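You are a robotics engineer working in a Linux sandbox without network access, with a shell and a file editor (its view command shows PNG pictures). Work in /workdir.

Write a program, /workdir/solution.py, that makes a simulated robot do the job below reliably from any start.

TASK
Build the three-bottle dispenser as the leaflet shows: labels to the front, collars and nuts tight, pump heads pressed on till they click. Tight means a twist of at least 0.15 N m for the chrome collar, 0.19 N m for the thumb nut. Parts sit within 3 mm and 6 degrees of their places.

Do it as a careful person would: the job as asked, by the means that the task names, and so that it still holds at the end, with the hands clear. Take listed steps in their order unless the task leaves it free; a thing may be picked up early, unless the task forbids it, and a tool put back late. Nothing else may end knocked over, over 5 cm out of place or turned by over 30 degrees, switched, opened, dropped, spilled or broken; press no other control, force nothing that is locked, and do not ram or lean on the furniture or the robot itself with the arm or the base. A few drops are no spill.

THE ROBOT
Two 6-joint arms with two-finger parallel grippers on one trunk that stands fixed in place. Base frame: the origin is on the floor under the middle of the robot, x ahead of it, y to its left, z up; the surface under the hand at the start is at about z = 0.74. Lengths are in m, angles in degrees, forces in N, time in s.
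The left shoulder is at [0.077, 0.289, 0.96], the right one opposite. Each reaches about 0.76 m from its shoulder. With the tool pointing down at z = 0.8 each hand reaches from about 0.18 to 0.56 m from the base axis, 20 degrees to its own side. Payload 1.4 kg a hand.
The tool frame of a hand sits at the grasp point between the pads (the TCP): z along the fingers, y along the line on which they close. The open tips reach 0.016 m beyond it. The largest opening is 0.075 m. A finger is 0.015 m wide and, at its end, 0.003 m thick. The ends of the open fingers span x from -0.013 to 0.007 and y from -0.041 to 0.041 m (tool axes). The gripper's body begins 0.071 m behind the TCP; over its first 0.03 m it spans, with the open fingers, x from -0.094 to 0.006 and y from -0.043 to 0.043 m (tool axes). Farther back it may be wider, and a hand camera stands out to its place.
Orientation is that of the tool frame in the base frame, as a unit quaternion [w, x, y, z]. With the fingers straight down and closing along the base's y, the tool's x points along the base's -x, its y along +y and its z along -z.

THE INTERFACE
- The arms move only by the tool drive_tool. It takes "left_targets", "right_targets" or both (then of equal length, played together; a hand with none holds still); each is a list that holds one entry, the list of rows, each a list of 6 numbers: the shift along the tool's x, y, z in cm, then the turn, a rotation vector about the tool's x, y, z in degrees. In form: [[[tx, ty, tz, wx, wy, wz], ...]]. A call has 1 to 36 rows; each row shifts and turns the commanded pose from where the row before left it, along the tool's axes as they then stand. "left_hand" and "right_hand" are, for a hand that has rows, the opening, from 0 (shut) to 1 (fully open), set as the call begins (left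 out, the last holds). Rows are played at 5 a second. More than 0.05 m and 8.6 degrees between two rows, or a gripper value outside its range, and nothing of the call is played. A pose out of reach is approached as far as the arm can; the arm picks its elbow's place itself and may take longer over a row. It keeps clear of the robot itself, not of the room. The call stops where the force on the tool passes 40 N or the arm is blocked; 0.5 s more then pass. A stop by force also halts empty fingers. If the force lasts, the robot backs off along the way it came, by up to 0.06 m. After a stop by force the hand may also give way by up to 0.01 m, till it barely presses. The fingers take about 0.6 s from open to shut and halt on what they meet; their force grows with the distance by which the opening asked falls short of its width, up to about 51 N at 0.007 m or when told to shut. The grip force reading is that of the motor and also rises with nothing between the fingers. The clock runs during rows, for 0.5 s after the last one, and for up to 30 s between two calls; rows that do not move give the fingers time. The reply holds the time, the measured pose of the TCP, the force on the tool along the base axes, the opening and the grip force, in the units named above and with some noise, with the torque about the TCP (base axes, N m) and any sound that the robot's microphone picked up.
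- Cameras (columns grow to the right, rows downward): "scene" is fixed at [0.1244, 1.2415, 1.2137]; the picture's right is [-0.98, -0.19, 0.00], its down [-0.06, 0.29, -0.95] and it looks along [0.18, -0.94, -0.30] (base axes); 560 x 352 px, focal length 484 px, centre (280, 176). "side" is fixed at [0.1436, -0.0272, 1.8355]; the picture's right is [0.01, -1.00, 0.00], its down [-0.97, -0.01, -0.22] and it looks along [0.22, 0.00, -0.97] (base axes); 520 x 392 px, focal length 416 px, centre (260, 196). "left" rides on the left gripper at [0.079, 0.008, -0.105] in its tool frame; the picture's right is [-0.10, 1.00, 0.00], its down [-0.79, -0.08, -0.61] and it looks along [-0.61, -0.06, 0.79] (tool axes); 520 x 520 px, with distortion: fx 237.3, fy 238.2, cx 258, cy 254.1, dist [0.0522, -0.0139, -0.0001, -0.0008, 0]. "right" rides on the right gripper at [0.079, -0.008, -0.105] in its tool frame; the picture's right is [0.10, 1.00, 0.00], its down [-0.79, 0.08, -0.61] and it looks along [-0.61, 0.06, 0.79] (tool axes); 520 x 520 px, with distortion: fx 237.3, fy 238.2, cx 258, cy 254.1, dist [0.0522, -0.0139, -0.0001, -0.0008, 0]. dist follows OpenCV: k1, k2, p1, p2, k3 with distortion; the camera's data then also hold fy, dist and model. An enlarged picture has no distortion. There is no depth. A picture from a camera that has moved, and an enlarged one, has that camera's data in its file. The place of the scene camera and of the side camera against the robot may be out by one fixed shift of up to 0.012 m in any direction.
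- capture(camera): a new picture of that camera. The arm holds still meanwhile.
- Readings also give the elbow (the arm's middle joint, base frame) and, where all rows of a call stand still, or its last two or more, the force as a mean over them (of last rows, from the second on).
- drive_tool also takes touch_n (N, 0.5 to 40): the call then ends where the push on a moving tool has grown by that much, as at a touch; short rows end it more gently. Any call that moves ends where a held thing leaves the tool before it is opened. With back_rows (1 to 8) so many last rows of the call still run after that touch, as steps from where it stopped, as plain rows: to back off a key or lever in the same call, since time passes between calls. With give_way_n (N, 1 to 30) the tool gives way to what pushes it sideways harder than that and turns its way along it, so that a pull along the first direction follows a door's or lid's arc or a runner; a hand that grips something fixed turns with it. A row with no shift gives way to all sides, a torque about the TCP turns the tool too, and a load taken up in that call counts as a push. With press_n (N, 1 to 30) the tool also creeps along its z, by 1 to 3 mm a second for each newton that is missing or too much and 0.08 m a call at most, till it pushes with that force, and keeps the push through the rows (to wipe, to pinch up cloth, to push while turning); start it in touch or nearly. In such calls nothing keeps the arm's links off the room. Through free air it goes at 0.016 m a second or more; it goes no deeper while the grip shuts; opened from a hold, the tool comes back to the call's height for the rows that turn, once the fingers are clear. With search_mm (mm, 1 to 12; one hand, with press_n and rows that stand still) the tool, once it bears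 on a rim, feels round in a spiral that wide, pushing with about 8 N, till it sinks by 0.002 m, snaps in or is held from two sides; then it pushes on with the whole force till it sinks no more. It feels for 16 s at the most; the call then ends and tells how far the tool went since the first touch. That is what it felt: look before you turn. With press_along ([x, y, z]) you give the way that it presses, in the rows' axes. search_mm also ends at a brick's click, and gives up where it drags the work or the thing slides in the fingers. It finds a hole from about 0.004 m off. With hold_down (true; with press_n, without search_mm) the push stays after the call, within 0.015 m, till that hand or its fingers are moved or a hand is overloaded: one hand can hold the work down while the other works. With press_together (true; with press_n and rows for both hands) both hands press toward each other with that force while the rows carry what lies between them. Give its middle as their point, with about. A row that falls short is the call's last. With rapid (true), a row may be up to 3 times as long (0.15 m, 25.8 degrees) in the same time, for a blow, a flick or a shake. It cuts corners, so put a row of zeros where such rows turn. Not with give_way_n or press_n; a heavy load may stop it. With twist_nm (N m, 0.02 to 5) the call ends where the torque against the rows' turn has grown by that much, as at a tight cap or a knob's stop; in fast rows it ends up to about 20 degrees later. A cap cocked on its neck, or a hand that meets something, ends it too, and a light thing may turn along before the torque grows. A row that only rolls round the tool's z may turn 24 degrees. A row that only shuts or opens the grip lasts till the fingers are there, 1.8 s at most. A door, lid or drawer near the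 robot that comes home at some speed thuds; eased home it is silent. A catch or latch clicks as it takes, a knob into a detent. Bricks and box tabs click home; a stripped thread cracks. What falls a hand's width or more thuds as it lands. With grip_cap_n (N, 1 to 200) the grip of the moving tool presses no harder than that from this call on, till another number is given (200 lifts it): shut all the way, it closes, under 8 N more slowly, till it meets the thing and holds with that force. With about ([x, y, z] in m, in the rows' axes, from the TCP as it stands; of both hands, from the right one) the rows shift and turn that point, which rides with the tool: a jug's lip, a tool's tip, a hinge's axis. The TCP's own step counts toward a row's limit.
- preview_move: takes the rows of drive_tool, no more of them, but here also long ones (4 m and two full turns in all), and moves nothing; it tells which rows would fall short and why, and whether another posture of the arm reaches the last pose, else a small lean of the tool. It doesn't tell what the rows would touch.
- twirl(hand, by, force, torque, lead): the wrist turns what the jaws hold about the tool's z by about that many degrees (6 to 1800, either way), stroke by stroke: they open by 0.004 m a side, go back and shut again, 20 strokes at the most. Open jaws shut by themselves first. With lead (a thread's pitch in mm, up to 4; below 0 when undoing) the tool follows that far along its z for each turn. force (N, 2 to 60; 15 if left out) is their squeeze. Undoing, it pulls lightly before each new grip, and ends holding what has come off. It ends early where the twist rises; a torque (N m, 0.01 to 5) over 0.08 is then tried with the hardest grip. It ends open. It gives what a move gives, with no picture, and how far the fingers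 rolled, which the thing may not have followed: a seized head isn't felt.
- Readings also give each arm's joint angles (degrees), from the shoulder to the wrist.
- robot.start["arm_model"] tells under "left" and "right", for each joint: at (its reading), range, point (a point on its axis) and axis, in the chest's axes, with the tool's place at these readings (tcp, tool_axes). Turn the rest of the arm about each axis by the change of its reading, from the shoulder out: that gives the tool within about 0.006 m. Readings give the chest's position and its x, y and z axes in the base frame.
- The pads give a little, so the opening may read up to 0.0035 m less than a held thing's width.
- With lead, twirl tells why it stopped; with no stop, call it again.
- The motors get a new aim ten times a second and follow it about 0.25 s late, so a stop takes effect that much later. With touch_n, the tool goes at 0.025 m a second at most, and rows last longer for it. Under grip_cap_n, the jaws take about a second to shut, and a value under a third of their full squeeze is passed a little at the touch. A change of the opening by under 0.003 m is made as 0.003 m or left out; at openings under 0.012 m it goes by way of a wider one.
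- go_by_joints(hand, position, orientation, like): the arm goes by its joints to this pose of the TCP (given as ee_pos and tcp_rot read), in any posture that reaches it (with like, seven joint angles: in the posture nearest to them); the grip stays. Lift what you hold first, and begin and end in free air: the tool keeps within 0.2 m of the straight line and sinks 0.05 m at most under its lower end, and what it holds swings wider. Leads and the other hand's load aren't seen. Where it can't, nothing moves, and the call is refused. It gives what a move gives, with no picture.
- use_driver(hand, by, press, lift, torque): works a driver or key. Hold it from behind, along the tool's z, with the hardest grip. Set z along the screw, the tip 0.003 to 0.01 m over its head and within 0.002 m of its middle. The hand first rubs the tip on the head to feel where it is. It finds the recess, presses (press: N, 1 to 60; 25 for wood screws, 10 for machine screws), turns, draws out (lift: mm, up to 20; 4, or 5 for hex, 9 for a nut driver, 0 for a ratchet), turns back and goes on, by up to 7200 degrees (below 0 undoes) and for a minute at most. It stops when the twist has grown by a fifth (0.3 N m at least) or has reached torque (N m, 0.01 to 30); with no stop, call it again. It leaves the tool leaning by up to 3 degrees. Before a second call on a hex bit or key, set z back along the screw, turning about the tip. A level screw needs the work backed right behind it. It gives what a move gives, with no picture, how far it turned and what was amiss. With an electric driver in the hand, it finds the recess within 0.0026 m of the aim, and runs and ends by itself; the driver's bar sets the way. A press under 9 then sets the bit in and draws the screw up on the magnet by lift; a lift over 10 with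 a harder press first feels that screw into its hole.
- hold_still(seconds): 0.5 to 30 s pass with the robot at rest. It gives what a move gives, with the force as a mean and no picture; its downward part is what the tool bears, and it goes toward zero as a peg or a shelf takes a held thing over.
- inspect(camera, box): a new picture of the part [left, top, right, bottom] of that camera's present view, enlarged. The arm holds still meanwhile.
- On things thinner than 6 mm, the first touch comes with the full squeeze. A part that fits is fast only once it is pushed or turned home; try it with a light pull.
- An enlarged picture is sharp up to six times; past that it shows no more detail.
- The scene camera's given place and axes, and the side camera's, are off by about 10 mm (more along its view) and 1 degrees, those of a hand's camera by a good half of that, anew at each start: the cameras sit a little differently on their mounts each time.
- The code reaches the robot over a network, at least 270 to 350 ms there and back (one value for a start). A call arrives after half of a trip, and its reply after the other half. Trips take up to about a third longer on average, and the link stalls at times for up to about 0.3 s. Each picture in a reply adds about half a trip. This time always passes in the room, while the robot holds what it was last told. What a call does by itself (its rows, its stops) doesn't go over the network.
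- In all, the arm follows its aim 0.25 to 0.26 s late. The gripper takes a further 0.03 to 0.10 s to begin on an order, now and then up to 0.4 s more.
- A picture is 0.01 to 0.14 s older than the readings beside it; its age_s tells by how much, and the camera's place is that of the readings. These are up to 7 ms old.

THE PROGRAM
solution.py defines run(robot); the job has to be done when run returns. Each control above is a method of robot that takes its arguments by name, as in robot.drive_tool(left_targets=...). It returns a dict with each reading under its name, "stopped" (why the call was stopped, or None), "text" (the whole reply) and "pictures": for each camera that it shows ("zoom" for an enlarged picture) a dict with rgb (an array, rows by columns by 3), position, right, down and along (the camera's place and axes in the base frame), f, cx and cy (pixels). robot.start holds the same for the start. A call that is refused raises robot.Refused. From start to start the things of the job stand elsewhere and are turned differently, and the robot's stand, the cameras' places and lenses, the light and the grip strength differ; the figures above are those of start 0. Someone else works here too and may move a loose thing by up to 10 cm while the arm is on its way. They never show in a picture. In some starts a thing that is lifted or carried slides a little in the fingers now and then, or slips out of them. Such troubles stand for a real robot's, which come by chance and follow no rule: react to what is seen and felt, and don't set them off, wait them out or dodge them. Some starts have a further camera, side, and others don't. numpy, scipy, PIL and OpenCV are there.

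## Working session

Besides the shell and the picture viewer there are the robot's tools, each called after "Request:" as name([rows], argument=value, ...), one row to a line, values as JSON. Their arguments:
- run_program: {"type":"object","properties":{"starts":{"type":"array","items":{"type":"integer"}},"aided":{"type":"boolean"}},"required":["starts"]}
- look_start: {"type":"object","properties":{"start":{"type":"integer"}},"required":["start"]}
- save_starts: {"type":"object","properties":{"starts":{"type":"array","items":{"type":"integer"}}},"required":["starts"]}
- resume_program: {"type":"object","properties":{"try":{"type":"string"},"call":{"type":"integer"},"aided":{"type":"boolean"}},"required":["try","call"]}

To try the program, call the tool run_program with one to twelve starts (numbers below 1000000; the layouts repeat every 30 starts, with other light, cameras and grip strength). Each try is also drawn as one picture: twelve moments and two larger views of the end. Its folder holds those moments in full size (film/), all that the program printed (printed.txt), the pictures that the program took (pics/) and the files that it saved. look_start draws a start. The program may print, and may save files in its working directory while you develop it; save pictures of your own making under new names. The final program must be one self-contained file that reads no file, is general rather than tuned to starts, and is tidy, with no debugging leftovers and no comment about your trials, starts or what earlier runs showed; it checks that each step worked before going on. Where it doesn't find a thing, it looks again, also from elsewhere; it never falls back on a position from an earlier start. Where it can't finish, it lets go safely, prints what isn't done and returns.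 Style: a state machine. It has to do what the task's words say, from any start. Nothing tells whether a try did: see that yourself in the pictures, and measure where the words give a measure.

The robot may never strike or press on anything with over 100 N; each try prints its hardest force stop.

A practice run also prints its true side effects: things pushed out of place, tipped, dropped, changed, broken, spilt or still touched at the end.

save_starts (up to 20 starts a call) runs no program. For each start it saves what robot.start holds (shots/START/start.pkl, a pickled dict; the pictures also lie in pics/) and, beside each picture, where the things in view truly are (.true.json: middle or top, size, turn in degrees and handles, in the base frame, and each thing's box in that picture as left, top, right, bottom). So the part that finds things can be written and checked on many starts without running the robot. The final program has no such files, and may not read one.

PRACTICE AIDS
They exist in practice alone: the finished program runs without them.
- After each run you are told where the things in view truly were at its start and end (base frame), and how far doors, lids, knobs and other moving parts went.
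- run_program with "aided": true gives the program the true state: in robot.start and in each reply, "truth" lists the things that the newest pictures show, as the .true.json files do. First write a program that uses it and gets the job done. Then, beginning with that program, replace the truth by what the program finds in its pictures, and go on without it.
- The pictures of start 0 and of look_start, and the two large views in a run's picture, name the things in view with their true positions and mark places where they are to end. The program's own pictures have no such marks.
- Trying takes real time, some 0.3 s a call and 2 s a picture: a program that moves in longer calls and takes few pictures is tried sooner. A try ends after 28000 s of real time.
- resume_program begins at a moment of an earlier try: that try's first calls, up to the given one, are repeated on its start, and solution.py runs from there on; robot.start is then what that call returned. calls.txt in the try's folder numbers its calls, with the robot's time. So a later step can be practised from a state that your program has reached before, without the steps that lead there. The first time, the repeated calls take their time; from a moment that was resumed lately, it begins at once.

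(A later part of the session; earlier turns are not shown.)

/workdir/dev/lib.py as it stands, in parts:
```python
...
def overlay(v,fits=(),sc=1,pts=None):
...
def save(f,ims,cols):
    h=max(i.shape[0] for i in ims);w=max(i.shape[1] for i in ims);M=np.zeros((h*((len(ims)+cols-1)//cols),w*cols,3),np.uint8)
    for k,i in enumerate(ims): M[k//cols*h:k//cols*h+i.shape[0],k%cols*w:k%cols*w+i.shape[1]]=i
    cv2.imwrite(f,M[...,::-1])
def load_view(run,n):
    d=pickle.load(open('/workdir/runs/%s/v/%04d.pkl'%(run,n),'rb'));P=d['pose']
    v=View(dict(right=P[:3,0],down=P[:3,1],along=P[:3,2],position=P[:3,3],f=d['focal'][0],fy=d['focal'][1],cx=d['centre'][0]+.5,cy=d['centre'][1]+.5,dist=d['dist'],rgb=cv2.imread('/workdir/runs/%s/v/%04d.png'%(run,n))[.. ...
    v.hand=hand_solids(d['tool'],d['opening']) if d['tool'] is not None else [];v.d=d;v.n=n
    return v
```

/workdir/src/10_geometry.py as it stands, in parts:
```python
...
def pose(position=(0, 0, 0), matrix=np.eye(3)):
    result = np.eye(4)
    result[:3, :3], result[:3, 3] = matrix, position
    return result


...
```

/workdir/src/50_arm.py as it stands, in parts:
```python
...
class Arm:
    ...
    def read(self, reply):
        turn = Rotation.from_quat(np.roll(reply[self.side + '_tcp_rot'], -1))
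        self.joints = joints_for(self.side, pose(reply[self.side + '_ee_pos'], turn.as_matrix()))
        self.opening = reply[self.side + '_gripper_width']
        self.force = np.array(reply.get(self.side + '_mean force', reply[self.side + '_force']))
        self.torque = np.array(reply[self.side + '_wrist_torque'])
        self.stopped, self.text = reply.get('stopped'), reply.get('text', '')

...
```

```bash
cd /workdir && cat src/70_plan.py src/80_job.py
```

```text
# ------------------------------------------------------------------------------ planning

AZIMUTHS = wrap(np.arange(24) * 15 * DEG)
SWING = 8 * DEG             # a screwing hand turns this far in a row


def leans(kind):
    """The pitches and rolls that the hand may have on a part."""
    if kind is PLATE:
        return [(pitch * DEG, roll * DEG) for pitch in (-20, -10, 0, 10, 20, 30)
                for roll in (-15, -10, -5, 0, 5, 10, 15)]
    return [(pitch * DEG, 0.0) for pitch in (0, 8, 16, 23, 30, 36, 42)]


def sides(kind):
    """Which of the azimuths, counted from a part's own x, it can be gripped from."""
    across = np.abs(np.sin(AZIMUTHS))
    return across > 0.99 if kind is PLATE else across < (0.51 if kind is HEAD else 2)


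def effort(arm, kind, frame, rise, things, azimuths):
    """For each lean and azimuth, how awkward it is to hold a part here and rise from here."""
    points = hand_points(kind.width + SPARE)
    marks = carry(frame, np.vstack([circle_points(0.012, z, count=4) for z in (0, kind.floor + 0.01)]))
    near = [thing for thing in things if thing.shape is DECK or thing.shape is EASEL
            or distance(thing.pose, frame) < 0.35]
    table = np.full((len(leans(kind)), len(AZIMUTHS)), np.inf)
    for row, (pitch, roll) in enumerate(leans(kind)):
        for column in np.flatnonzero(azimuths):
            tool = grasp(kind, frame, yaw_of(frame) + AZIMUTHS[column], pitch, roll)
            cost = strain(arm.posture(tool)) + strain(arm.posture(lifted(tool, rise)))
            if cost < np.inf:
                eye = carry(tool, EYE)
                table[row, column] = (
                    cost + (pitch / (45 * DEG)) ** 2 + (roll / (12 * DEG)) ** 2
                    + 2 * crowding(carry(tool, points), near, 4 * MM)
                    + 2 * crowding(carry(lifted(tool, rise / 2), points), near, 4 * MM)
                    + hidden(eye, marks, [(thing.pose, thing.shape.solids) for thing in near]).mean())
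    return table


class Plan:
    """One hand takes a part, by this grasp, to this pose: its seat or a stop on the table."""

    def __init__(self, arm, thing, table, goal, seated):
        row, self.column = np.unravel_index(table.argmin(), table.shape)
        self.arm, self.thing, self.goal, self.seated = arm, thing, goal, seated
        self.cost, self.row = table.min(), row

    def grasp(self):
        frame = self.thing.pose
        return grasp(self.thing.kind, frame, yaw_of(frame) + AZIMUTHS[self.column],
                     *leans(self.thing.kind)[self.row])


def sweep(arm, kind, seat, azimuth, pitch, things):
    """How far the hand can swing round a screwed part, either way from this azimuth."""
    points = hand_points(kind.width + SPARE)

    def free(angle):
        tool = grasp(kind, seat, angle, pitch)
        return (max(strain(arm.posture(lifted(tool, rise))) for rise in (0, 0.012)) < 0.9
                and crowding(carry(tool, points), things, 4 * MM) < 0.6)

    ends = []
    for way in (1, -1):
        count = next((count for count in range(3, 12)
                      if not free(azimuth + way * (count + 1) * SWING)), 12)
        ends.append(azimuth + way * count * SWING)
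    return ends


def free_spot(stand, arms, things):
    """A bare place on the table near the stand, handy for these arms."""
    ring = np.vstack([circle_points(radius, 0.012, count=12) for radius in (0.02, 0.05)])
    spots = [stand.pose @ pose((x, y, 0)) for x in np.arange(-0.15, 0.06, 0.025)
             for y in np.arange(-0.3, 0.31, 0.025)]

    def cost(spot):
        reach = np.array([distance(spot, pose(SHOULDERS[arm.side])) for arm in arms])
        return (np.mean(((reach - 0.35) / 0.12) ** 2) + np.exp((0.24 - spot[0, 3]) / 0.03)
                + 3 * crowding(carry(spot, ring), things, 10 * MM))

    return min(spots, key=cost)


def plan_transfer(arms, choice, seat, stand, things):
    """The easiest way to bring one of these like parts to the seat, or nearer to it."""
    kind = choice[0].kind
    everywhere = np.ones(len(AZIMUTHS), bool)
    placing, best_side, plans = {}, {}, []
    for arm in arms:
        table = effort(arm, kind, seat, kind.drop + HOVER, things, sides(kind))
        if kind in (COLLAR, NUT):
            table = (table + np.roll(table, 2, 1) + np.roll(table, -2, 1)) / 2
        best_side[arm] = table.argmin(1)
        placing[arm] = table if kind.keyed else table.min(1, keepdims=True) * everywhere
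    picking = {(arm, thing): effort(arm, kind, thing.pose, max(kind.draw, HOVER),
                                    [other for other in things if other is not thing], sides(kind))
               for arm in arms for thing in choice}
    for (arm, thing), table in picking.items():
        plan = Plan(arm, thing, table + placing[arm], seat, True)
        if not kind.keyed:
            turn = AZIMUTHS[best_side[arm][plan.row]] - AZIMUTHS[plan.column]
            plan.goal = seat @ upright((0, 0, 0), turn)
        plans.append(plan)
    (first, thing), table = min(picking.items(), key=lambda item: item[1].min())
    second = min(arms, key=lambda arm: placing[arm].min())
    least = table.min() + placing[second].min() + STOPOVER
    if kind not in (PUMP, PLATE) and least < min(plan.cost for plan in plans):
        spot = free_spot(stand, (first, second), things)
        others = [other for other in things if other is not thing]
        there = {arm: effort(arm, kind, spot, HOVER, others, everywhere) for arm in {first, second}}
        for shift, turn in enumerate(AZIMUTHS):
            plan = Plan(first, thing, table + np.roll(there[first], -shift, 1),
                        spot @ upright((0, 0, 0), turn), False)
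            plan.cost += STOPOVER + (np.roll(there[second], -shift, 1) + placing[second]).min()
            plans.append(plan)
    best = min(plans, key=lambda plan: plan.cost)
    if best.cost >= 100:
        raise Trouble('no way to take the %s to its place' % kind.name)
    return best


# ------------------------------------------------------------------------- state machine

class Job:
    """One part that is to go to one place along the stand."""

    def __init__(self, kind, along, colour=None):
        self.kind, self.along, self.colour = kind, along * MM, colour
        self.thing, self.done, self.attempts = None, False, 0


def lookouts(arm, target, things, count):
    """Poses from which to see the target, with the arm's postures as unlike as can be."""
    random, options = np.random.default_rng(0), []
    heading = np.arctan2(*(target - SHOULDERS[arm.side])[1::-1])
    for _ in range(300):
        azimuth, pitch, roll, ahead, aside = random.uniform(
            (-80, 0, -15, 0, -15), (80, 40, 15, 18, 15)) * DEG
        tool = viewpoint(target, hand_axes(heading + azimuth, pitch, roll), ahead, aside,
                         random.uniform(0.26, 0.34))
        joints = arm.posture(tool)
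        if strain(joints) < 0.7 and crowding(carry(tool, hand_points(FULL_OPENING)), things, 10 * MM) < 0.2:
            options.append((tool, joints))
    postures = np.array([joints for _, joints in options])
    apart, chosen = -np.linalg.norm(postures - postures.mean(0), axis=1), []
    for _ in range(count):
        chosen.append(options[apart.argmax()])
        apart = np.min([np.linalg.norm(postures - joints, axis=1) for _, joints in chosen], 0)
    return [chosen[0][0]] + [tool for tool, _ in sorted(chosen[1:], key=lambda pair: pair[1][5])]


class Builder:
    def __init__(self, robot):
        self.arms = [Arm(robot, side) for side in SHOULDERS]
        self.arm = self.stand = self.job = self.plan = self.held = None
        self.parts, self.jobs = [], []
        self.furniture = [Thing(DECK, np.eye(4)), Thing(UNSEEN, np.eye(4))]
        self.state = 'find_stand'

    def advance(self):
        self.state = getattr(self, self.state)()

    # Helpers

    def things(self, *left_out):
        return [thing for thing in self.furniture + self.parts if thing not in left_out]

    def bodies(self, *left_out):
        return [(thing.pose, thing.shape.solids) for thing in self.things(*left_out)
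                if thing.shape not in (UNSEEN, EASEL)]

    def use(self, arm):
        """Makes this the working arm, and takes the other out of its way."""
        for other in self.arms:
            outward = np.sign(SHOULDERS[other.side][1])
            rest = pose((0.3, 0.46 * outward, 0.99), hand_axes(0.5 * outward, 0))
            if other is not arm and distance(other.tool, rest) > 0.02:
                self.arm = other
                self.travel(rest, FULL_OPENING)
        self.arm = arm

    def travel(self, goal, opening=None):
        points, load = hand_points(max(self.arm.opening, opening or 0)), None
        if self.held is not None:
            load = self.plan.thing
            points = np.vstack([points, carry(self.held, load.kind.points)])
        way = route(self.arm, lifted(goal, RISE), points, self.things(load))
        self.arm.arrive(goal, way=way, opening=opening)

    def sight_stand(self):
        """Sets the working arm's calibration right by a look at the stand."""
        arm, view = self.arm, self.arm.look()
        self.follow_load()
        slopes = arm.calibration.predict(arm.joints, self.stand.pose[:3, 3])
        spread = np.linalg.cholesky(slopes @ arm.calibration.covariance @ slopes.T)
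        fit = Fit(arm.correct(view), self.stand.shape, self.stand.pose, spread, self.bodies(self.stand))
        if fit.quality > 0.5 and fit.count > 50:
            arm.calibration.learn(slopes, fit)
            self.follow_load()
            return True
        return False

    def follow_load(self):
        if self.held is not None:
            self.plan.thing.pose = self.arm.tool @ self.held

    def measure(self, view, thing, shift, rise=1.0, turn=0.0, tilt=0.0):
        """Fits a thing anew; it may be off by so many millimetres and degrees."""
        spread = np.array([shift * MM, shift * MM, rise * MM, tilt * DEG, tilt * DEG, turn * DEG])
        fit = Fit(view, thing.shape, thing.pose, spread, self.bodies(thing))
        if fit.quality > 0.6:
            thing.pose = fit.pose
        return fit.quality > 0.6

    def measure_load(self, view):
        """Finds how the part sits in the fingers."""
        thing, tool = self.plan.thing, self.arm.tool
        self.follow_load()
        spread = np.kron(np.eye(2), tool[:3, :3]) * np.r_[
            np.array([1.5, 0.5, 1.5]) * MM, np.array([0.7, 3, 1.5]) * DEG]
        fit = Fit(view, thing.shape, thing.pose, spread, self.bodies(thing), carry(tool, PAD))
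        if fit.quality > 0.6:
            self.held, thing.pose = inverse(tool) @ fit.pose, fit.pose
        return fit.quality > 0.6

    def base(self):
        """The part that the present job's part goes onto, if there is one."""
        kind = {PUMP: BOTTLE, HEAD: PUMP}.get(self.job.kind)
        return next((job.thing for job in self.jobs
                     if job.kind is kind and job.along == self.job.along), None)

    def seat(self):
        kind = self.job.kind
        seat = self.stand.pose @ pose((0, self.job.along, kind.seat))
        return seat

    # States

    def calibrate(self):
        for arm in self.arms:
            self.use(arm)
            tips = 0
            for tool in lookouts(arm, carry(self.stand.pose, UP * 0.03), self.things(), 7):
                self.travel(tool, FULL_OPENING)
                self.sight_stand()
                if tips < 2:
                    view = arm.look(carry(arm.tool, FINGERTIP + [(0, -0.05, 0), (0, 0.05, 0)]))
                    tips += arm.calibration.learn_fingertips(view, arm.opening)
        return 'survey'

    def choose(self):
        self.job = next((job for job in self.jobs if not job.done), None)
        if self.job is None:
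            return None
        used = [job.thing for job in self.jobs if job.done]
        choice = [thing for thing in self.parts if thing.kind is self.job.kind
                  and thing.colour == self.job.colour and thing not in used]
        self.plan = plan_transfer(self.arms, choice, self.seat(), self.stand, self.things())
        return 'approach'

    def approach(self):
        thing = self.plan.thing
        self.use(self.plan.arm)
        self.travel(lifted(self.plan.grasp(), HOVER), thing.kind.width + SPARE)
        view = self.arm.look(thing.corners())
        if not self.measure(view, thing, 3, 1.5, 4 * thing.kind.keyed):
            raise Trouble('the %s is not where it was' % thing.kind.name)
        return 'grip'

    def grip(self):
        thing, arm = self.plan.thing, self.arm
        arm.arrive(self.plan.grasp(), HOVER + RISE)
        self.measure(arm.look(thing.corners()), thing, 1.5, 1, 2 * thing.kind.keyed)
        if np.linalg.norm(arm.tool[:3, 3] - self.plan.grasp()[:3, 3]) > 1.5 * MM:
            arm.arrive(self.plan.grasp(), HOVER)
        arm.grip(0)
        self.held = inverse(arm.tool) @ thing.pose
        self.held = pose((0, -carry(self.held, UP * thing.kind.floor)[1], 0)) @ self.held
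        arm.move(lifted(arm.tool, thing.kind.draw), stride=0.008)
        self.follow_load()
        self.measure_load(arm.look(thing.corners()))
        return 'carry'

    def aim(self, height):
        """The tool's pose that holds the part at this height over its goal."""
        return lifted(self.plan.goal, height) @ inverse(self.held)

    def carry(self):
        kind = self.job.kind
        self.travel(self.aim(kind.drop * self.plan.seated + 0.008))
        return 'align'

    def align(self):
        arm, thing, base, goal = self.arm, self.plan.thing, self.base(), self.plan.goal
        height = thing.kind.drop * self.plan.seated + 0.004
        for _ in range(5):
            self.sight_stand()
            view = arm.look(np.vstack([thing.corners(), carry(goal, [UP * (height - 0.025)])]))
            self.measure_load(view)
            if base and self.plan.seated:
                base.pose = self.stand.pose @ pose((0, self.job.along, base.kind.seat))
                self.measure(view, base, 1, 0.3, base.kind.keyed)
                goal[:2, 3] = base.pose[:2, 3]
            miss = twist_of(inverse(goal) @ thing.pose)
            log('  miss', miss / U6)
            if np.hypot(*miss[:2]) < 0.8 * MM and np.abs(miss[3:]).max() < 1 * DEG:
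                break
            arm.arrive(self.aim(height))
        return 'insert'

    def insert(self):
        self.arm.press(4, 1.5 + self.job.kind.drop / 0.016)
        self.follow_load()
        self.measure_load(self.arm.look(self.plan.thing.corners()))
        return {COLLAR: 'fasten', NUT: 'fasten', HEAD: 'click'}.get(self.job.kind, 'release')

    def fasten(self):
        arm, thing, kind = self.arm, self.plan.thing, self.job.kind
        pitch, seat = leans(kind)[self.plan.row][0], self.seat()
        middle = arm.azimuth
        first, last = sweep(arm, kind, seat, middle, pitch, self.things(thing))
        log('  sweep', np.array([first, middle, last]) / DEG)
        seat[2, 3], force, self.held = thing.pose[2, 3], 20 if kind is COLLAR else 25, None

        def swing(end, sink=0.0, stride=SWING):
            start = middle + wrap(arm.azimuth - middle)
            angles = np.linspace(start, end, int(abs(end - start) / stride) + 2)
            return [arm.posture(lifted(grasp(kind, seat, each, pitch), -sink)) for each in angles]

        for stroke in range(self.strokes):
            stopped = arm.follow([arm.aim] * 4 + swing(last, 1.5 * MM), 0, rest=0, grip_cap_n=force, twist_nm=0.15)
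            arm.follow([arm.aim] * 2 + swing(middle if stopped else first), kind.width + 0.012, rest=1)
            thing.pose = seat.copy()
            if self.measure(arm.look(thing.corners()), thing, 2, 2):
                seat[2, 3] = thing.pose[2, 3]
            log('  STROKE', stroke, near(self, kind.name, seat), near(self, 'stand', seat))
            if stopped:
                arm.grip(0, force)
                stopped = arm.follow(swing(middle - 20 * DEG, 0, 1.5 * DEG), rest=0, twist_nm=0.26)
                arm.grip(kind.width + 0.012)
                arm.look(thing.corners())
                log('  CONFIRM', stopped, wrap(arm.azimuth - middle) / DEG, near(self, kind.name, seat), near(self, 'stand', seat))
                if stopped:
                    break
        return 'release'

    def click(self):
        for force in (8, 14, 20, 27):
            self.arm.press(force, 1.5)
            self.measure_load(self.arm.look(self.plan.thing.corners()))
            log('  CLICK', force, near(self, 'head', self.seat()), near(self, 'pump', self.seat()))
        return 'release'

    def release(self):
        arm, thing = self.arm, self.plan.thing
        arm.grip(thing.kind.width + 0.01)
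        self.held = None
        arm.move(lifted(arm.tool, 0.04), stride=0.01)
        return 'verify'

    def verify(self):
        thing = self.plan.thing
        self.sight_stand()
        self.measure(self.arm.look(thing.corners()), thing, 1.5, 2, 2 * thing.kind.keyed, 0.5)
        if self.plan.seated:
            self.job.thing, self.job.done = thing, True
            thing.pose = self.seat()
        return 'choose'


def run(robot):
    builder = Builder(robot)
    while builder.state:
        builder.advance()
```

```bash
cd /workdir && cat dev/hook.py dev/exp.py dev/truth.py dev/lib.py
```

```text
# ============================== DEV HOOK ==============================
import pickle,io,os,sys,time,traceback,json
np.set_printoptions(precision=1,suppress=True,linewidth=200)
exec(open('/workdir/dev/truth.py').read())
U6=np.r_[[MM]*3,[DEG]*3]
class Dev: n=0;pic=0;t=0;truth=[];builder=None;last=None;logf=None;tag=''
def log(*a):
    if Dev.logf is None: Dev.logf=open('dev.log','w')
    print(*a,file=Dev.logf,flush=True)
class Spy:
    def __init__(s,robot): s.r=robot;s.start=robot.start;s.Refused=robot.Refused;s.note(robot.start)
    def note(s,r):
        Dev.t=r.get('time',Dev.t)
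        if 'truth' in r: Dev.truth=r['truth']
    def __getattr__(s,name):
        def call(**kw):
            r=getattr(s.r,name)(**kw);Dev.n+=1;s.note(r)
            if 'left_ee_pos' in r:
                Dev.last=r
                h=kw.get('hand') or ('left' if 'left_targets' in kw else 'right')
                rows=np.array(kw.get(h+'_targets',[[[0]*6]])[0])
                extra=' '.join('%s=%.3g'%(k.split('_')[0] if 'hand' not in k else 'open',v) for k,v in kw.items() if 'targets' not in k and isinstance(v,(int,float)))
                new={k:v for k,v in r.items() if k not in('stopped','time','text','pictures','truth','chest position','chest axes') and not k.startswith(('left','right','stopped'))}
                odd=[l for l in r['text'].split('\n') if l.split(':')[0] not in r and l.strip()]
                log(' #%d %.0fs %s n%d'%(Dev.n,Dev.t,h[0],len(rows)),rows[:,:3].sum(0)*10,extra,'F',np.array(r.get(h+'_mean force',r[h+'_force'])),'T',r[h+'_wrist_torque'],'w%.1f f%.0f'%(r[h+'_gripper_width']*1e3,r[h+'_finger_force']),(r['stopped'] or '').split(';')[0].replace(' (%s hand)'%h,'')[8:],new or '',' / '.join(odd)[:300])
            return r
        return call
def shape_name(sh):
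    for k in KINDS.values():
        if k.shape is sh: return k.name
    return next((k for k,v in globals().items() if v is sh),'stand')
def overlay(v,fits=(),sc=1):
    im=cv2.resize(v.rgb,None,fx=sc,fy=sc,interpolation=cv2.INTER_CUBIC)
    for f in fits:
        if f.quality>0:
            for u,m in zip(v.project(carry(f.pose,f.local)),f.matched):
                if abs(u).max()<5000: cv2.circle(im,tuple(np.round(((u+.5)*sc-.5)*16).astype(int)),14,(0,255,255) if m else (255,0,0),-1,cv2.LINE_AA,4)
    return im
_view=View.__init__
def _v(s,p): _view(s,p);s.n=Dev.n;s.fits=[]
View.__init__=_v
_look=Arm.look
def _l(s,*a,**k):
    v=_look(s,*a,**k);os.makedirs('v',exist_ok=True);cv2.imwrite('v/%04d.png'%v.n,v.rgb[...,::-1]);dumpview(v);return v
Arm.look=_l
def dumpview(v):
    pickle.dump(dict(pose=v.pose,focal=v.focal,centre=v.centre,dist=v.dist,tool=v.hand[0][0] if v.hand else None,opening=np.linalg.norm(v.hand[1][0][:3,3]-v.hand[2][0][:3,3]) if v.hand else 0,truth=Dev.truth,state=Dev.tag,
        fits=[dict(shape=shape_name(f.shape),guess=f.guess,spread=f.spread,pivot=f.pivot,pose=f.pose,quality=f.quality,others=[(T,next((shape_name(t.shape) for t in Dev.builder.things() if t.shape.solids is s),None)) for T,s in f.others]) for f in v.fits]),open('v/%04d.pkl'%v.n,'wb'))
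def versus_truth(name,T):
    c=[(np.linalg.norm(true_pose(t)[:3,3]-T[:3,3]),i) for i,t in enumerate(Dev.truth) if (kind_of(t['name']) or Dev).__dict__.get('name')==name]
    if not c or min(c)[0]>.03: return ''
    t=Dev.truth[min(c)[1]];P=true_pose(t)
    return 'vs truth %s yaw %.0f (tilt %s)'%((T[:3,3]-P[:3,3])/MM,wrap(yaw_of(T)-yaw_of(P))/DEG if name in('bottle','head','plate') else 0,t['tilt'])
_fit=Fit.__init__
def _f(s,view,*a,**k):
    _fit(s,view,*a,**k);view.fits.append(s);name=shape_name(s.shape);st=Dev.builder.stand
    log('  v%d %s q%.2f n%d sh%.2f d'%(view.n,name,s.quality,s.count,s.share),getattr(s,'twist',np.zeros(6))/U6,'at',carry(inverse(st.pose),s.pose[:3,3])/MM if st else '','tilt%.1f yaw%.1f'%(tilt_of(s.pose)/DEG,yaw_of(s.pose)/DEG),versus_truth(name,s.pose))
    os.makedirs('v',exist_ok=True);cv2.imwrite('v/%04d.jpg'%view.n,overlay(view,view.fits)[...,::-1]);dumpview(view)
Fit.__init__=_f
_tips=Calibration.learn_fingertips
def _t(s,v,o):
    ok=_tips(s,v,o);log('  tips',ok,carry(inverse(step(s.values[s.MOUNT]))@inverse(s.mount),FINGERTIP)/MM);return ok
Calibration.learn_fingertips=_t
class P(pickle.Pickler):
    def persistent_id(s,o):
        if isinstance(o,Spy): return 'robot'
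        if isinstance(o,Shape): return 'shape:'+shape_name(o)
        if isinstance(o,View): return 'view:'+('left' if o is Dev.builder.arms[0].lens else 'right' if o is Dev.builder.arms[1].lens else '')
        if isinstance(o,Kind): return 'g:'+o.name.upper()
        if isinstance(o,type) and globals().get(o.__name__) is o and o.__module__==Builder.__module__: return 'g:'+o.__name__
def restore(f,robot,n):
    st=pickle.load(open(os.path.dirname(f)+'/start.pkl','rb'))
    class Un(pickle.Unpickler):
        def persistent_load(s,i):
            if i=='robot':return robot
            k,v=i.split(':')
            if k=='view':return View(st[v]) if v else None
            if k=='shape':return stand_shape() if v=='stand' else globals()[v] if v.isupper() else globals()[v.upper()].shape
            return globals()[v]
    return Un(open(f,'rb')).load(),st
def truth_stand(s):
    t=[t for t in Dev.truth if 'stand' in t['name']][0];s.stand=Thing(stand_shape(),true_pose(t));s.furniture+=[s.stand,Thing(EASEL,s.stand.pose)];Dev.first=Dev.truth;return 'calibrate'
def truth_survey(s):
    s.parts=[part(kind_of(t['name']),true_pose(t),colour_of(t['name'])) for t in Dev.first if kind_of(t['name'])]
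    s.furniture=[t for t in s.furniture if t.shape is not UNSEEN]+[Thing(RACK,p.pose) for p in s.parts if p.kind is PUMP]
    s.jobs=[Job(BOTTLE,y,c) for y,c in zip(POCKETS,('green','orange','blue'))]+[Job(k,y) for k,ys in((PUMP,POCKETS),(COLLAR,POCKETS),(PLATE,(0,)),(NUT,POSTS),(HEAD,POCKETS)) for y in ys]
    return 'choose'
if not hasattr(Builder,'find_stand'): Builder.find_stand,Builder.survey=truth_stand,truth_survey
def run(robot):
    robot=Spy(robot);os.makedirs('s',exist_ok=True)
    if RESUME:
        b,st=restore('/workdir/runs/%s/s/%04d.pkl'%RESUME,robot,RESUME[1]);Dev.n=RESUME[1]
    else: b=Builder(robot);st={h:robot.start['pictures'][h] for h in SHOULDERS}
    pickle.dump(st,open('s/start.pkl','wb'));Dev.builder=b;t0=time.time()
    try:
        while b.state:
            with open('s/%04d.pkl'%Dev.n,'wb') as f:P(f).dump(b)
            j=b.job;Dev.tag=str(b.state)
            log('== %s @%d %.0fs real%.0f'%(b.state,Dev.n,Dev.t,time.time()-t0),*((j.kind.name,round(j.along*1e3)) if j else ()),*(('%s pitch/roll %s az%.0f'%(b.plan.arm.side,np.array(leans(j.kind)[b.plan.row])/DEG,AZIMUTHS[b.plan.column]/DEG),'seat' if b.plan.seated else 'STOPOVER','cost%.1f'%b.plan.cost) if b.state=='approach' else ()))
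            if experiment(b): break
            b.advance()
    except Exception: log(traceback.format_exc());print(traceback.format_exc()[-600:])
    print('calls',Dev.n,'time',Dev.t,'real %.0f'%(time.time()-t0))
def experiment(b):
    import time;t0=time.time()
    for a in b.arms[1:]:
        G=pose((.42,-.2,.98),hand_axes(.4,.4));out=[]
        a.follow(postures_between(a.side,a.aim,a.posture(G)));q=a.aim
        for s in (1,-1):
            a.follow([q-s*4*DEG,q-s*2*DEG,q],rest=3);out.append(np.r_[a.joints/DEG])
        F=[]
        for s in (1,-1):
            a.follow(a.line(lifted(G,s*.02),G,.008),rest=3) if not a.move(lifted(G,s*.02)) else 0;F.append(a.force[2])
        T=[]
        for s in (1,-1):
            a.move(about(G[:3,3],UP*s*.3)@G);a.move(G,rest=3);T.append(a.torque[2])
        print('lag',np.round((out[1]-out[0])/2,2).tolist(),'Fz',F,'Tz',T,'wall %.0f %.0f'%(t0%10000,time.time()%10000))
    return True
KINDS={'bottle':BOTTLE,'white pump':PUMP,'collar':COLLAR,'plate':PLATE,'nut':NUT,'head':HEAD}
def kind_of(n): return next((k for w,k in KINDS.items() if n.endswith(w)),None)
def colour_of(n): return 'green' if 'shampoo' in n else 'orange' if 'body' in n else 'blue' if 'soap' in n else None
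def true_pose(t):
    T=upright((*t['centre'][:2],t['foot_top_z'][0]),(t['yaw']+90)*DEG)@pose((.0095*('head' in t['name']),0,0))
    if 'plate' in t['name'] and abs(yaw_of(T))>2: T=T@upright((0,0,0),np.pi)
    return T
def layout(n):
    import glob,json
    out=[]
    for f in sorted(glob.glob(f'/workdir/shots/{n%30}/pics/*.true.json')):
        for t in json.load(open(f))['things']:
            if not any(o['name']==t['name'] and o['centre']==t['centre'] for o in out): out.append(t)
    return out
import glob,pickle,sys,json
for _f in sorted(glob.glob('/workdir/src/*.py')): exec(compile(open(_f).read(),_f,'exec'))
np.set_printoptions(precision=2,suppress=True,linewidth=170)
def overlay(v,fits=(),sc=1,pts=None):
    im=cv2.resize(v.rgb,None,fx=sc,fy=sc,interpolation=cv2.INTER_CUBIC)
    def dot(u,c):
        if abs(u).max()<5000: cv2.circle(im,tuple(np.round(((u+.5)*sc-.5)*16).astype(int)),16,c,-1,cv2.LINE_AA,4)
    for f in fits:
        if f.quality>0:
            for u,m in zip(v.project(carry(f.pose,f.local)),f.matched): dot(u,(0,255,255) if m else (255,0,0))
    if pts is not None:
        for u in v.project(pts): dot(u,(255,0,255))
    return im
def save(f,ims,cols):
    h=max(i.shape[0] for i in ims);w=max(i.shape[1] for i in ims);M=np.zeros((h*((len(ims)+cols-1)//cols),w*cols,3),np.uint8)
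    for k,i in enumerate(ims): M[k//cols*h:k//cols*h+i.shape[0],k%cols*w:k%cols*w+i.shape[1]]=i
    cv2.imwrite(f,M[...,::-1])
def load_view(run,n):
    d=pickle.load(open('/workdir/runs/%s/v/%04d.pkl'%(run,n),'rb'));P=d['pose']
    v=View(dict(right=P[:3,0],down=P[:3,1],along=P[:3,2],position=P[:3,3],f=d['focal'][0],fy=d['focal'][1],cx=d['centre'][0]+.5,cy=d['centre'][1]+.5,dist=d['dist'],rgb=cv2.imread('/workdir/runs/%s/v/%04d.png'%(run,n))[...,::-1]))
    v.hand=hand_solids(d['tool'],d['opening']) if d['tool'] is not None else [];v.d=d;v.n=n
    return v
```

```bash
cd /workdir && ls runs && ls runs/015_start0 runs/015_start0/s | head -120 && tail -60 runs/015_start0/dev.log | cut -c1-220
```

```text
002_start0
003_start0
004_start0
005_start0
006_start0
007_start1
008_start1
009_start1
010_start1
011_start0
012_start0
013_start0
014_start0
015_start0
016_start2
016_start3
016_start4
016_start5
016_start6
016_start7
017_start2
017_start3
017_start4
017_start5
runs/015_start0:
calls.txt
dev.log
film
film.png
pics
printed.txt
s
solution.py
v

runs/015_start0/s:
0236.pkl
0247.pkl
0249.pkl
0381.pkl
0383.pkl
0385.pkl
0388.pkl
0394.pkl
0395.pkl
0403.pkl
0405.pkl
0407.pkl
0409.pkl
0411.pkl
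0416.pkl
0417.pkl
0425.pkl
0427.pkl
0486.pkl
0488.pkl
0490.pkl
start.pkl
  STROKE 8 [[0.37, 0.166, 0.847], [0.84, 0.854], -121.0, 0] [[0.37, 0.05, 0.795], [0.74, 0.85], -90.0, 0]
 #459 1127s l n25 [0.2 8.3 0.7] grip=25 twist=0.15 open=0 F [-0.7  0.6  2. ] T [0.07, 0.07, 0.02] w24.8 f23   
 #460 1133s l n23 [-1.2 -8.4  0.1] open=0.504 F [-1.4  0.7  0.2] T [-0.03, 0.01, -0.02] w37.7 f0   
  v461 nut q0.91 n75 sh1.00 d [-0.4 -0.3 -0.6  0.   0.   0. ] at [ -0.4 115.7  99.3] tilt0.0 yaw0.0 vs truth [-0.4 -0.3  0.3] yaw 0 (tilt 0)
  STROKE 9 [[0.37, 0.166, 0.846], [0.839, 0.853], 87.0, 0] [[0.37, 0.05, 0.795], [0.74, 0.85], -90.0, 0]
 #462 1140s l n25 [0.2 8.3 0.8] grip=25 twist=0.15 open=0 F [-1.1  1.4  2.4] T [0.14, 0.15, 0.03] w23.3 f24   
 #463 1145s l n23 [-1.2 -8.4  0.1] open=0.504 F [-1.2  1.   0.1] T [-0.05, 0.03, -0.03] w37.4 f0   
  v464 nut q0.91 n75 sh1.00 d [-0.4 -0.7 -0.6  0.   0.   0. ] at [ -0.4 115.3  98.8] tilt0.0 yaw0.0 vs truth [-0.4 -0.7 -0.2] yaw 0 (tilt 0)
  STROKE 10 [[0.37, 0.166, 0.846], [0.839, 0.853], -61.0, 0] [[0.37, 0.05, 0.795], [0.74, 0.85], -90.0, 0]
 #465 1152s l n25 [0.2 8.3 0.8] grip=25 twist=0.15 open=0 F [-1.3  0.6  2.1] T [0.0, -0.07, 0.04] w24.8 f24   
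 #466 1158s l n23 [-1.2 -8.4  0.1] open=0.504 F [-2.   1.3  0.5] T [0.0, -0.03, 0.0] w37.7 f0   
  v467 nut q0.95 n78 sh1.00 d [-0.6 -0.7 -0.4  0.   0.   0. ] at [ -0.6 115.3  98.4] tilt0.0 yaw0.0 vs truth [-0.6 -0.7  0.4] yaw 0 (tilt 0)
  STROKE 11 [[0.37, 0.166, 0.845], [0.838, 0.852], 151.0, 0] [[0.37, 0.05, 0.795], [0.74, 0.85], -90.0, 0]
 #468 1165s l n25 [0.1 8.3 0.6] grip=25 twist=0.15 open=0 F [-0.9  1.4  0.9] T [0.11, 0.08, 0.05] w24.8 f24   
 #469 1171s l n23 [-1.2 -8.4  0.1] open=0.504 F [-1.4  0.3  0.4] T [0.0, -0.01, -0.01] w37.7 f0   
  v470 nut q0.95 n78 sh1.00 d [-0.4 -0.9 -0.4  0.   0.   0. ] at [ -0.4 115.1  98. ] tilt0.0 yaw0.0 vs truth [-0.4 -0.9  0. ] yaw 0 (tilt 0)
  STROKE 12 [[0.37, 0.166, 0.845], [0.838, 0.852], -2.0, 0] [[0.37, 0.05, 0.795], [0.74, 0.85], -90.0, 0]
 #471 1178s l n25 [0.2 8.3 0.6] grip=25 twist=0.15 open=0 F [-0.9  0.8  1.7] T [0.13, 0.12, 0.05] w23.7 f24   
 #472 1183s l n23 [-1.2 -8.4  0.1] open=0.504 F [-3.1  1.  -0.9] T [-0.01, -0.04, -0.03] w37.4 f0   
  v473 nut q0.97 n72 sh0.90 d [-0.4 -0.3 -0.6  0.   0.   0. ] at [ -0.4 115.7  97.5] tilt0.0 yaw0.0 vs truth [-0.4 -0.3  0.5] yaw 0 (tilt 0)
  STROKE 13 [[0.37, 0.166, 0.844], [0.837, 0.851], -151.0, 0] [[0.37, 0.05, 0.795], [0.74, 0.85], -90.0, 0]
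 #474 1190s l n25 [0.2 8.3 0.8] grip=25 twist=0.15 open=0 F [-0.7  1.7  0.8] T [-0.01, -0.07, 0.07] w24.4 f22   
 #475 1196s l n23 [-1.2 -8.4  0.1] open=0.504 F [-1.2  1.4 -0.2] T [-0.04, -0.03, -0.01] w38.1 f0   
  v476 nut q0.90 n74 sh1.00 d [-0.2 -0.8 -0.6  0.   0.   0. ] at [ -0.2 115.2  96.8] tilt0.0 yaw0.0 vs truth [-0.2 -0.8 -0.2] yaw 0 (tilt 0)
  STROKE 14 [[0.37, 0.166, 0.844], [0.837, 0.851], 66.0, 0] [[0.37, 0.05, 0.795], [0.74, 0.85], -90.0, 0]
 #477 1203s l n25 [0.2 8.3 0.8] grip=25 twist=0.15 open=0 F [-0.4  2.6  0. ] T [0.11, 0.09, 0.04] w25.2 f24   
 #478 1209s l n23 [-1.2 -8.4  0.1] open=0.504 F [0.3 0.5 0.5] T [-0.03, 0.0, -0.01] w38.1 f0   
  v479 nut q0.94 n67 sh0.87 d [-0.4 -0.7 -0.5  0.   0.   0. ] at [ -0.4 115.3  96.3] tilt0.0 yaw0.0 vs truth [-0.4 -0.7  0.3] yaw 0 (tilt 0)
  STROKE 15 [[0.37, 0.166, 0.843], [0.836, 0.85], -85.0, 0] [[0.37, 0.05, 0.795], [0.74, 0.85], -90.0, 0]
 #480 1216s l n25 [0.2 8.3 0.7] grip=25 twist=0.15 open=0 F [ 0.2 -0.7  0.6] T [0.04, -0.01, -0.03] w0.0 f0 in row 24: the held thing left the tool  
 #481 1219s l n10 [17.8  0.8 -5.8] open=0.504 F [ 1.1 -0.2 -0.9] T [-0.01, 0.02, -0.04] w38.1 f0   
  v482 nut q0.94 n76 sh1.00 d [-0.2  0.4 -0.1  0.   0.   0. ] at [ -0.2 116.4  96.2] tilt0.0 yaw0.0 vs truth [-0.2  0.4  0.2] yaw 0 (tilt 0)
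  STROKE 16 [[0.37, 0.166, 0.843], [0.836, 0.85], -131.0, 0] [[0.37, 0.05, 0.795], [0.74, 0.85], -90.0, 0]
 #483 1222s l n5 [0. 0. 0.] grip=25 open=0 F [ 1.1 -0.6 -0.1] T [-0.04, -0.1, -0.04] w24.4 f23   
 #484 1224s l n15 [ 0.   0.9 -0.3] twist=0.26 F [ 0.8  0.1 -0.4] T [0.05, -0.13, -0.05] w24.8 f24 in row 5: the torque grew by the amount asked  
 #485 1226s l n2 [0. 0. 0.] grip=200 open=0.504 F [ 0.4 -0.1  0.2] T [-0.01, -0.01, -0.02] w37.7 f0   
  CONFIRM True -1.1375700747583932 [[0.37, 0.166, 0.843], [0.836, 0.85], -131.0, 0] [[0.37, 0.05, 0.795], [0.74, 0.85], -90.0, 0]
== release @486 1226s real1408 nut 116
   height [ -0.2 116.4  96.2] None
 #487 1227s l n2 [0. 0. 0.] grip=200 open=0.477 F [ 0.2 -0.2 -0.2] T [0.03, -0.02, -0.01] w34.8 f0   
 #488 1229s l n6 [ -9.4  -1.5 -38.8]  F [-0.3  0.  -1.1] T [-0.01, -0.01, 0.0] w34.8 f0   
== verify @488 1229s real1410 nut 116
  v489 stand q0.82 n94 sh0.34 d [-0.1 -0.2  0.2 -0.  -0.  -0.1] at [-0.1 -0.2  0.2] tilt0.0 yaw-0.1 
  v490 nut q0.95 n78 sh1.00 d [-0.1  0.3  0.5  0.  -0.1  0. ] at [ -0.3 116.7  96.7] tilt0.1 yaw0.0 vs truth [-0.3  0.7  0.7] yaw 0 (tilt 0)
== choose @490 1229s real1412 nut 116
== approach @490 1229s real1413 nut -116 right pitch/roll [0. 0.] az30 seat cost2.5
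 #491 1238s l n27 [ 180.1  211.4 -129.9] open=1 F [1.4 0.6 0.8] T [0.0, 0.02, 0.01] w74.7 f0   
 #492 1243s r n18 [134.9  93.1 209.7] open=0.531 F [-0.1 -0.5  0.7] T [0.01, 0.03, -0.02] w40.0 f0   
  v493 nut q0.11 n9 sh1.00 d [-0.3  0.7  0.3  0.   0.   0. ] at [-147.3 -376.3    0.3] tilt0.0 yaw-44.0 vs truth [-0.3  0.7  0.3] yaw 0 (tilt 0)
Traceback (most recent call last):
  File "solution.py", line 1336, in run
    b.advance()
    ~~~~~~~~~^^
  File "solution.py", line 1020, in advance
    self.state = getattr(self, self.state)()
                 ~~~~~~~~~~~~~~~~~~~~~~~~~^^
  File "solution.py", line 1126, in approach
    raise Trouble('the %s is not where it was' % thing.kind.name)
<run_path>.Trouble: the nut is not where it was
```

View /workdir/start0/pics/000_scene.png

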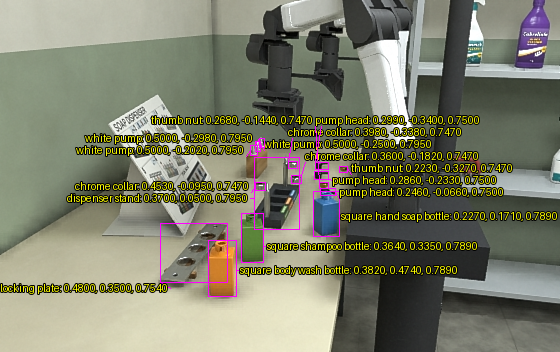

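View /workdir/start0/pics/000_side.png

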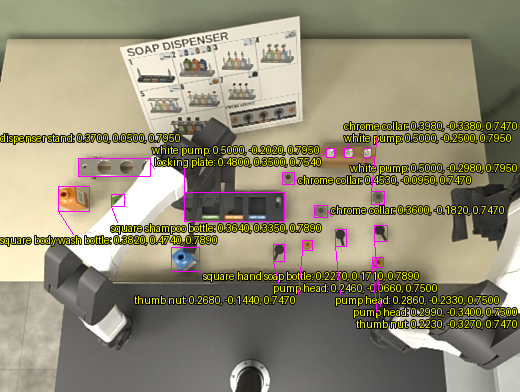

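```bash
cd /workdir && cat shots/0/pics/000_side.true.json | python3 -c "
import json,sys
d=json.load(sys.stdin)
for t in d['things']: print(t)
print({k:v for k,v in d.items() if k!='things'})"
```

```text
{'name': 'square shampoo bottle', 'centre': [0.364, 0.335, 0.789], 'size': [0.044, 0.044, 0.098], 'yaw': -71.0, 'tilt': 0, 'foot_top_z': [0.74, 0.838], 'box': [111, 194, 124, 206]}
{'name': 'white pump', 'centre': [0.5, -0.202, 0.795], 'size': [0.022, 0.022, 0.098], 'yaw': -90.0, 'tilt': 0, 'foot_top_z': [0.746, 0.844], 'box': [326, 148, 334, 157]}
{'name': 'square body wash bottle', 'centre': [0.382, 0.474, 0.789], 'size': [0.044, 0.044, 0.098], 'yaw': 12.0, 'tilt': 0, 'foot_top_z': [0.74, 0.838], 'box': [58, 186, 89, 211]}
{'name': 'white pump', 'centre': [0.5, -0.25, 0.795], 'size': [0.022, 0.022, 0.098], 'yaw': -90.0, 'tilt': 0, 'foot_top_z': [0.746, 0.844], 'box': [344, 148, 353, 157]}
{'name': 'square hand soap bottle', 'centre': [0.227, 0.171, 0.789], 'size': [0.044, 0.044, 0.098], 'yaw': -53.0, 'tilt': 0, 'foot_top_z': [0.74, 0.838], 'box': [171, 247, 199, 271]}
{'name': 'white pump', 'centre': [0.5, -0.298, 0.795], 'size': [0.022, 0.022, 0.098], 'yaw': -90.0, 'tilt': 0, 'foot_top_z': [0.746, 0.844], 'box': [363, 148, 371, 157]}
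{'name': 'locking plate', 'centre': [0.48, 0.35, 0.754], 'size': [0.264, 0.05, 0.004], 'yaw': -90.0, 'tilt': 0, 'foot_top_z': [0.752, 0.756], 'box': [78, 158, 150, 176]}
{'name': 'chrome collar', 'centre': [0.453, -0.095, 0.747], 'size': [0.032, 0.032, 0.015], 'yaw': 56.0, 'tilt': 0, 'foot_top_z': [0.74, 0.755], 'box': [282, 172, 294, 184]}
{'name': 'pump head', 'centre': [0.246, -0.066, 0.75], 'size': [0.026, 0.045, 0.021], 'yaw': -116.0, 'tilt': 0, 'foot_top_z': [0.74, 0.761], 'box': [273, 244, 284, 261]}
{'name': 'chrome collar', 'centre': [0.36, -0.182, 0.747], 'size': [0.032, 0.032, 0.015], 'yaw': -69.0, 'tilt': 0, 'foot_top_z': [0.74, 0.755], 'box': [314, 205, 327, 217]}
{'name': 'pump head', 'centre': [0.286, -0.233, 0.75], 'size': [0.026, 0.045, 0.021], 'yaw': -78.0, 'tilt': 0, 'foot_top_z': [0.74, 0.761], 'box': [335, 229, 346, 246]}
{'name': 'chrome collar', 'centre': [0.398, -0.338, 0.747], 'size': [0.032, 0.032, 0.015], 'yaw': -56.0, 'tilt': 0, 'foot_top_z': [0.74, 0.755], 'box': [371, 191, 384, 204]}
{'name': 'pump head', 'centre': [0.299, -0.34, 0.75], 'size': [0.026, 0.045, 0.021], 'yaw': -63.0, 'tilt': 0, 'foot_top_z': [0.74, 0.761], 'box': [374, 225, 387, 241]}
{'name': 'thumb nut', 'centre': [0.268, -0.144, 0.747], 'size': [0.026, 0.026, 0.014], 'yaw': -102.0, 'tilt': 0, 'foot_top_z': [0.74, 0.754], 'box': [302, 240, 312, 250]}
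{'name': 'thumb nut', 'centre': [0.223, -0.327, 0.747], 'size': [0.026, 0.026, 0.014], 'yaw': -134.0, 'tilt': 0, 'foot_top_z': [0.74, 0.754], 'box': [372, 257, 383, 267]}
{'name': 'dispenser stand', 'centre': [0.37, 0.05, 0.795], 'size': [0.264, 0.076, 0.11], 'yaw': -90.0, 'tilt': 0, 'foot_top_z': [0.74, 0.85], 'box': [184, 192, 284, 221]}
{'time_s': 0.0}
```

```bash
cd /workdir && cat dev/dims.py dev/t7.py dev/t6.py && python3 - <<'E'
exec(open('dev/lib.py').read())
v=load_view('015_start0',493)
print(v.pose[:3,3])
ys=np.linspace(-.43,0,400)
im=overlay(v,pts=np.c_[np.full(400,.165),ys,np.full(400,.825)])
ims=[im]
for n in (394,396,402): 
    try: ims.append(cv2.imread('runs/015_start0/v/%04d.jpg'%n)[...,::-1])
    except Exception as e: print(n,e)
save('pics/a.png',ims,4)
E
grep -n "tips" runs/012_start0/dev.log runs/011_start0/dev.log | head
```

```text
from lib import *
import inspect
def fitdims(fn,obs,fixed=(),iters=8,g0=None,base={}):
    g={k:float(p.default) for k,p in inspect.signature(fn).parameters.items()}
    g.update(g0 or {});K=[k for k in g if k not in fixed];start=dict(g)
    for it in range(iters):
        S=fn(**g);H=np.eye(len(K))/1.5**2;b=np.array([start[k]-g[k] for k in K])/1.5**2;fits=[]
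        Sd=[fn(**{**g,k:g[k]+1e-3}) for k in K]
        for v,T,sp in obs:
            f=Fit(v,S,T,sp);fits.append(f)
            if f.quality<.2:continue
            e=f.edges(14);loose=6 if it<iters/2 else 2.5;off,ok=e.nearest(1+loose*np.median(e.noise))
            eye=carry(inverse(f.pose),v.pose[:3,3]);B=[]
            for s in Sd:
                o=s.outline(eye)[:,:3];i=np.linalg.norm(e.local[:,None]-o[None],axis=2).argmin(1);d=o[i]-e.local;d[np.linalg.norm(d,axis=1)>1e-5]=0
                B.append(((d@f.pose[:3,:3].T)*e.jacobian[:,:3]).sum(1)/1e-3)
            B=np.array(B).T;A=e.jacobian@f.spread;w=ok/e.noise**2/(1+(off/e.noise/loose)**2)**2/4
            Ai=np.linalg.inv(A.T@(w[:,None]*A)+np.eye(A.shape[1]));AB=A.T@(w[:,None]*B)
            H+=B.T@(w[:,None]*B)-AB.T@Ai@AB;b+=B.T@(w*off)-AB.T@Ai@(A.T@(w*off)-f.amounts)
        for k,d in zip(K,np.linalg.solve(H,b)):g[k]+=d
    print(fn.__name__,{k:round(float(x),2) for k,x in g.items()},'sd',np.sqrt(np.diag(np.linalg.inv(H))))
    for f in fits[:7]: print('   q%.2f'%f.quality,getattr(f,'twist',np.zeros(6))/np.r_[[MM]*3,[DEG]*3])
    return fits
if __name__=='__main__':
    cal={}
    for h,(M,x) in pickle.load(open('cal1.pkl','rb')).items(): c=cal[h]=Calibration(h,M);c.values=x
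    def mk(l):
        v=View(l['pic']);c=cal[l['cam']];q=joints_for(l['cam'],v.pose@inverse(c.mount));v.pose=c.camera(q);v.hand=hand_solids(v.pose@inverse(c.mount),.075);return v
    L=pickle.load(open('../runs/004_start0/log.pkl','rb'));L5=pickle.load(open('../runs/005_start0/log.pkl','rb'))
    TH=json.load(open('../shots/0/pics/000_side.true.json'))['things'];ims=[]
    def tp(t):return upright((*t['centre'][:2],t['foot_top_z'][0]),(t['yaw']+90)*DEG)@pose((.0095*('head' in t['name']),0,0))
    for name,fn,extra,yaw in (('bottle',bottle_shape,[],1),('nut',nut_shape,['headz','collar','head'],0),('head',head_shape,['headz'],1),('plate',plate_shape,[],.5)):
        obs=[]
        for l in [l for l in L if l['tag'].endswith(name+'z')]+[l for l in L5 if l['tag'] in extra]+([L[i] for i in(0,1,17,18,20,22,24,26,29)] if name in('bottle','plate') else []):
            v=mk(l)
            for t in TH:
                u=v.project(np.array(t['centre'])+[0,0,.03*(name=='pump')])
                if t['name'].endswith(name) and (abs(u-260)<225).all() and v.sees(np.array([t['centre']]))[0]: obs.append((v,tp(t),np.r_[2.5*MM,2.5*MM,1*MM,.3*DEG,.3*DEG,yaw*DEG]))
        fits=fitdims(fn,obs,fixed=('w','n0','top','l'))
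        for v in (obs[0][0],obs[2][0] if name=='bottle' else [o for o in obs if o[0].focal[0]>300][-1][0]): ims.append(overlay(v,[f for f in fits if f.view is v]))
    fits=fitdims(stand_shape,[(mk(l),pose((.37,.05,.74)),np.r_[[1.5*MM]*3,[.3*DEG]*3]) for l in L if l['tag'] in('stand','standz')][::2])
    save('/tmp/a.png',ims[:8],4)
from dims import *
def pump(tr=3,t0=0,c0=37,c1=43,br=6.5,fr=11,f0=68,f1=69.5,ur=7,u1=82,sr=4,s1=96,tp=3.2,top=97):
    s=Shape(1.5).cylinder(tr,t0,c0).ring(tr,t0).cone((tr,br),c0,c1).cylinder(br,c1,f0)
    s.cylinder(fr,f0,f1).ring(fr,f1).ring(fr,f0).cylinder(ur,f1,u1).ring(ur,u1)
    return s.cylinder(sr,u1,s1).ring(sr,s1).ring(tp,top)
R='011_start0'
v=load_view(R,151);v0=load_view('006_start0',150);T=v0.d['fits'][0]['pose']
obs=[(v,T,np.r_[[1*MM]*3,1*DEG,1*DEG,0])]
for n in (182,185,187,175,172,197,199,202):
    v=load_view(R,n);obs.append((v,v.d['fits'][0]['pose'],np.r_[[1*MM]*3,.5*DEG,.5*DEG,0]))
for n,k in((184,185),):
    v=load_view(R,n);obs.append((v,load_view(R,k).d['fits'][0]['pose'],np.r_[[1*MM]*3,.5*DEG,.5*DEG,0]))
fits=fitdims(pump,obs[:4]+obs[-1:],fixed=('top','f0'))
save('/tmp/a.png',[overlay(f.view,[f]) for f in fits],3)
from lib import *
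exec(open('truth.py').read())
import time,types
for n in range(20):
    TH=layout(n)
    S=[t for t in TH if 'stand' in t['name']]
    if not S: continue
    st=pickle.load(open(f'../shots/{n}/start.pkl','rb'));arms=[Arm(types.SimpleNamespace(start=st),h) for h in SHOULDERS]
    stand=Thing(stand_shape(),true_pose(S[0]));parts=[part(kind_of(t['name']),true_pose(t),colour_of(t['name'])) for t in TH if kind_of(t['name'])]
    fixed=[stand,Thing(DECK,np.eye(4)),Thing(EASEL,stand.pose)]+[Thing(RACK,p.pose) for p in parts if p.kind is PUMP];done=set();out=[];t0=time.time()
    for kind,ys in ((BOTTLE,POCKETS),(PUMP,POCKETS),(COLLAR,POCKETS),(PLATE,(0,)),(NUT,POSTS),(HEAD,POCKETS)):
        for y,c in zip(ys,('green','orange','blue')):
            seat=stand.pose@pose((0,y*MM,kind.seat));s=''
            for hop in range(3):
                ch=[p for p in parts if p.kind is kind and p not in done and p.colour in(None,c)]
                if not ch:break
                try:pl=plan_transfer(arms,ch,seat,stand,fixed+parts)
                except Trouble as e: s+='FAIL';break
                s+='%s%d%s(%.1f)'%(pl.arm.side[0],leans(kind)[pl.row][0]/DEG,'r%d'%(leans(kind)[pl.row][1]/DEG) if kind is PLATE else '',pl.cost);pl.thing.pose=pl.goal
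                if pl.seated: done.add(pl.thing);break
            out.append(kind.name[0].upper()+':'+s)
    print(n,stand.pose[:2,3],len(parts),'%.0fs'%(time.time()-t0),' '.join(out),flush=True)
[ 0.14 -0.32  0.89]
```

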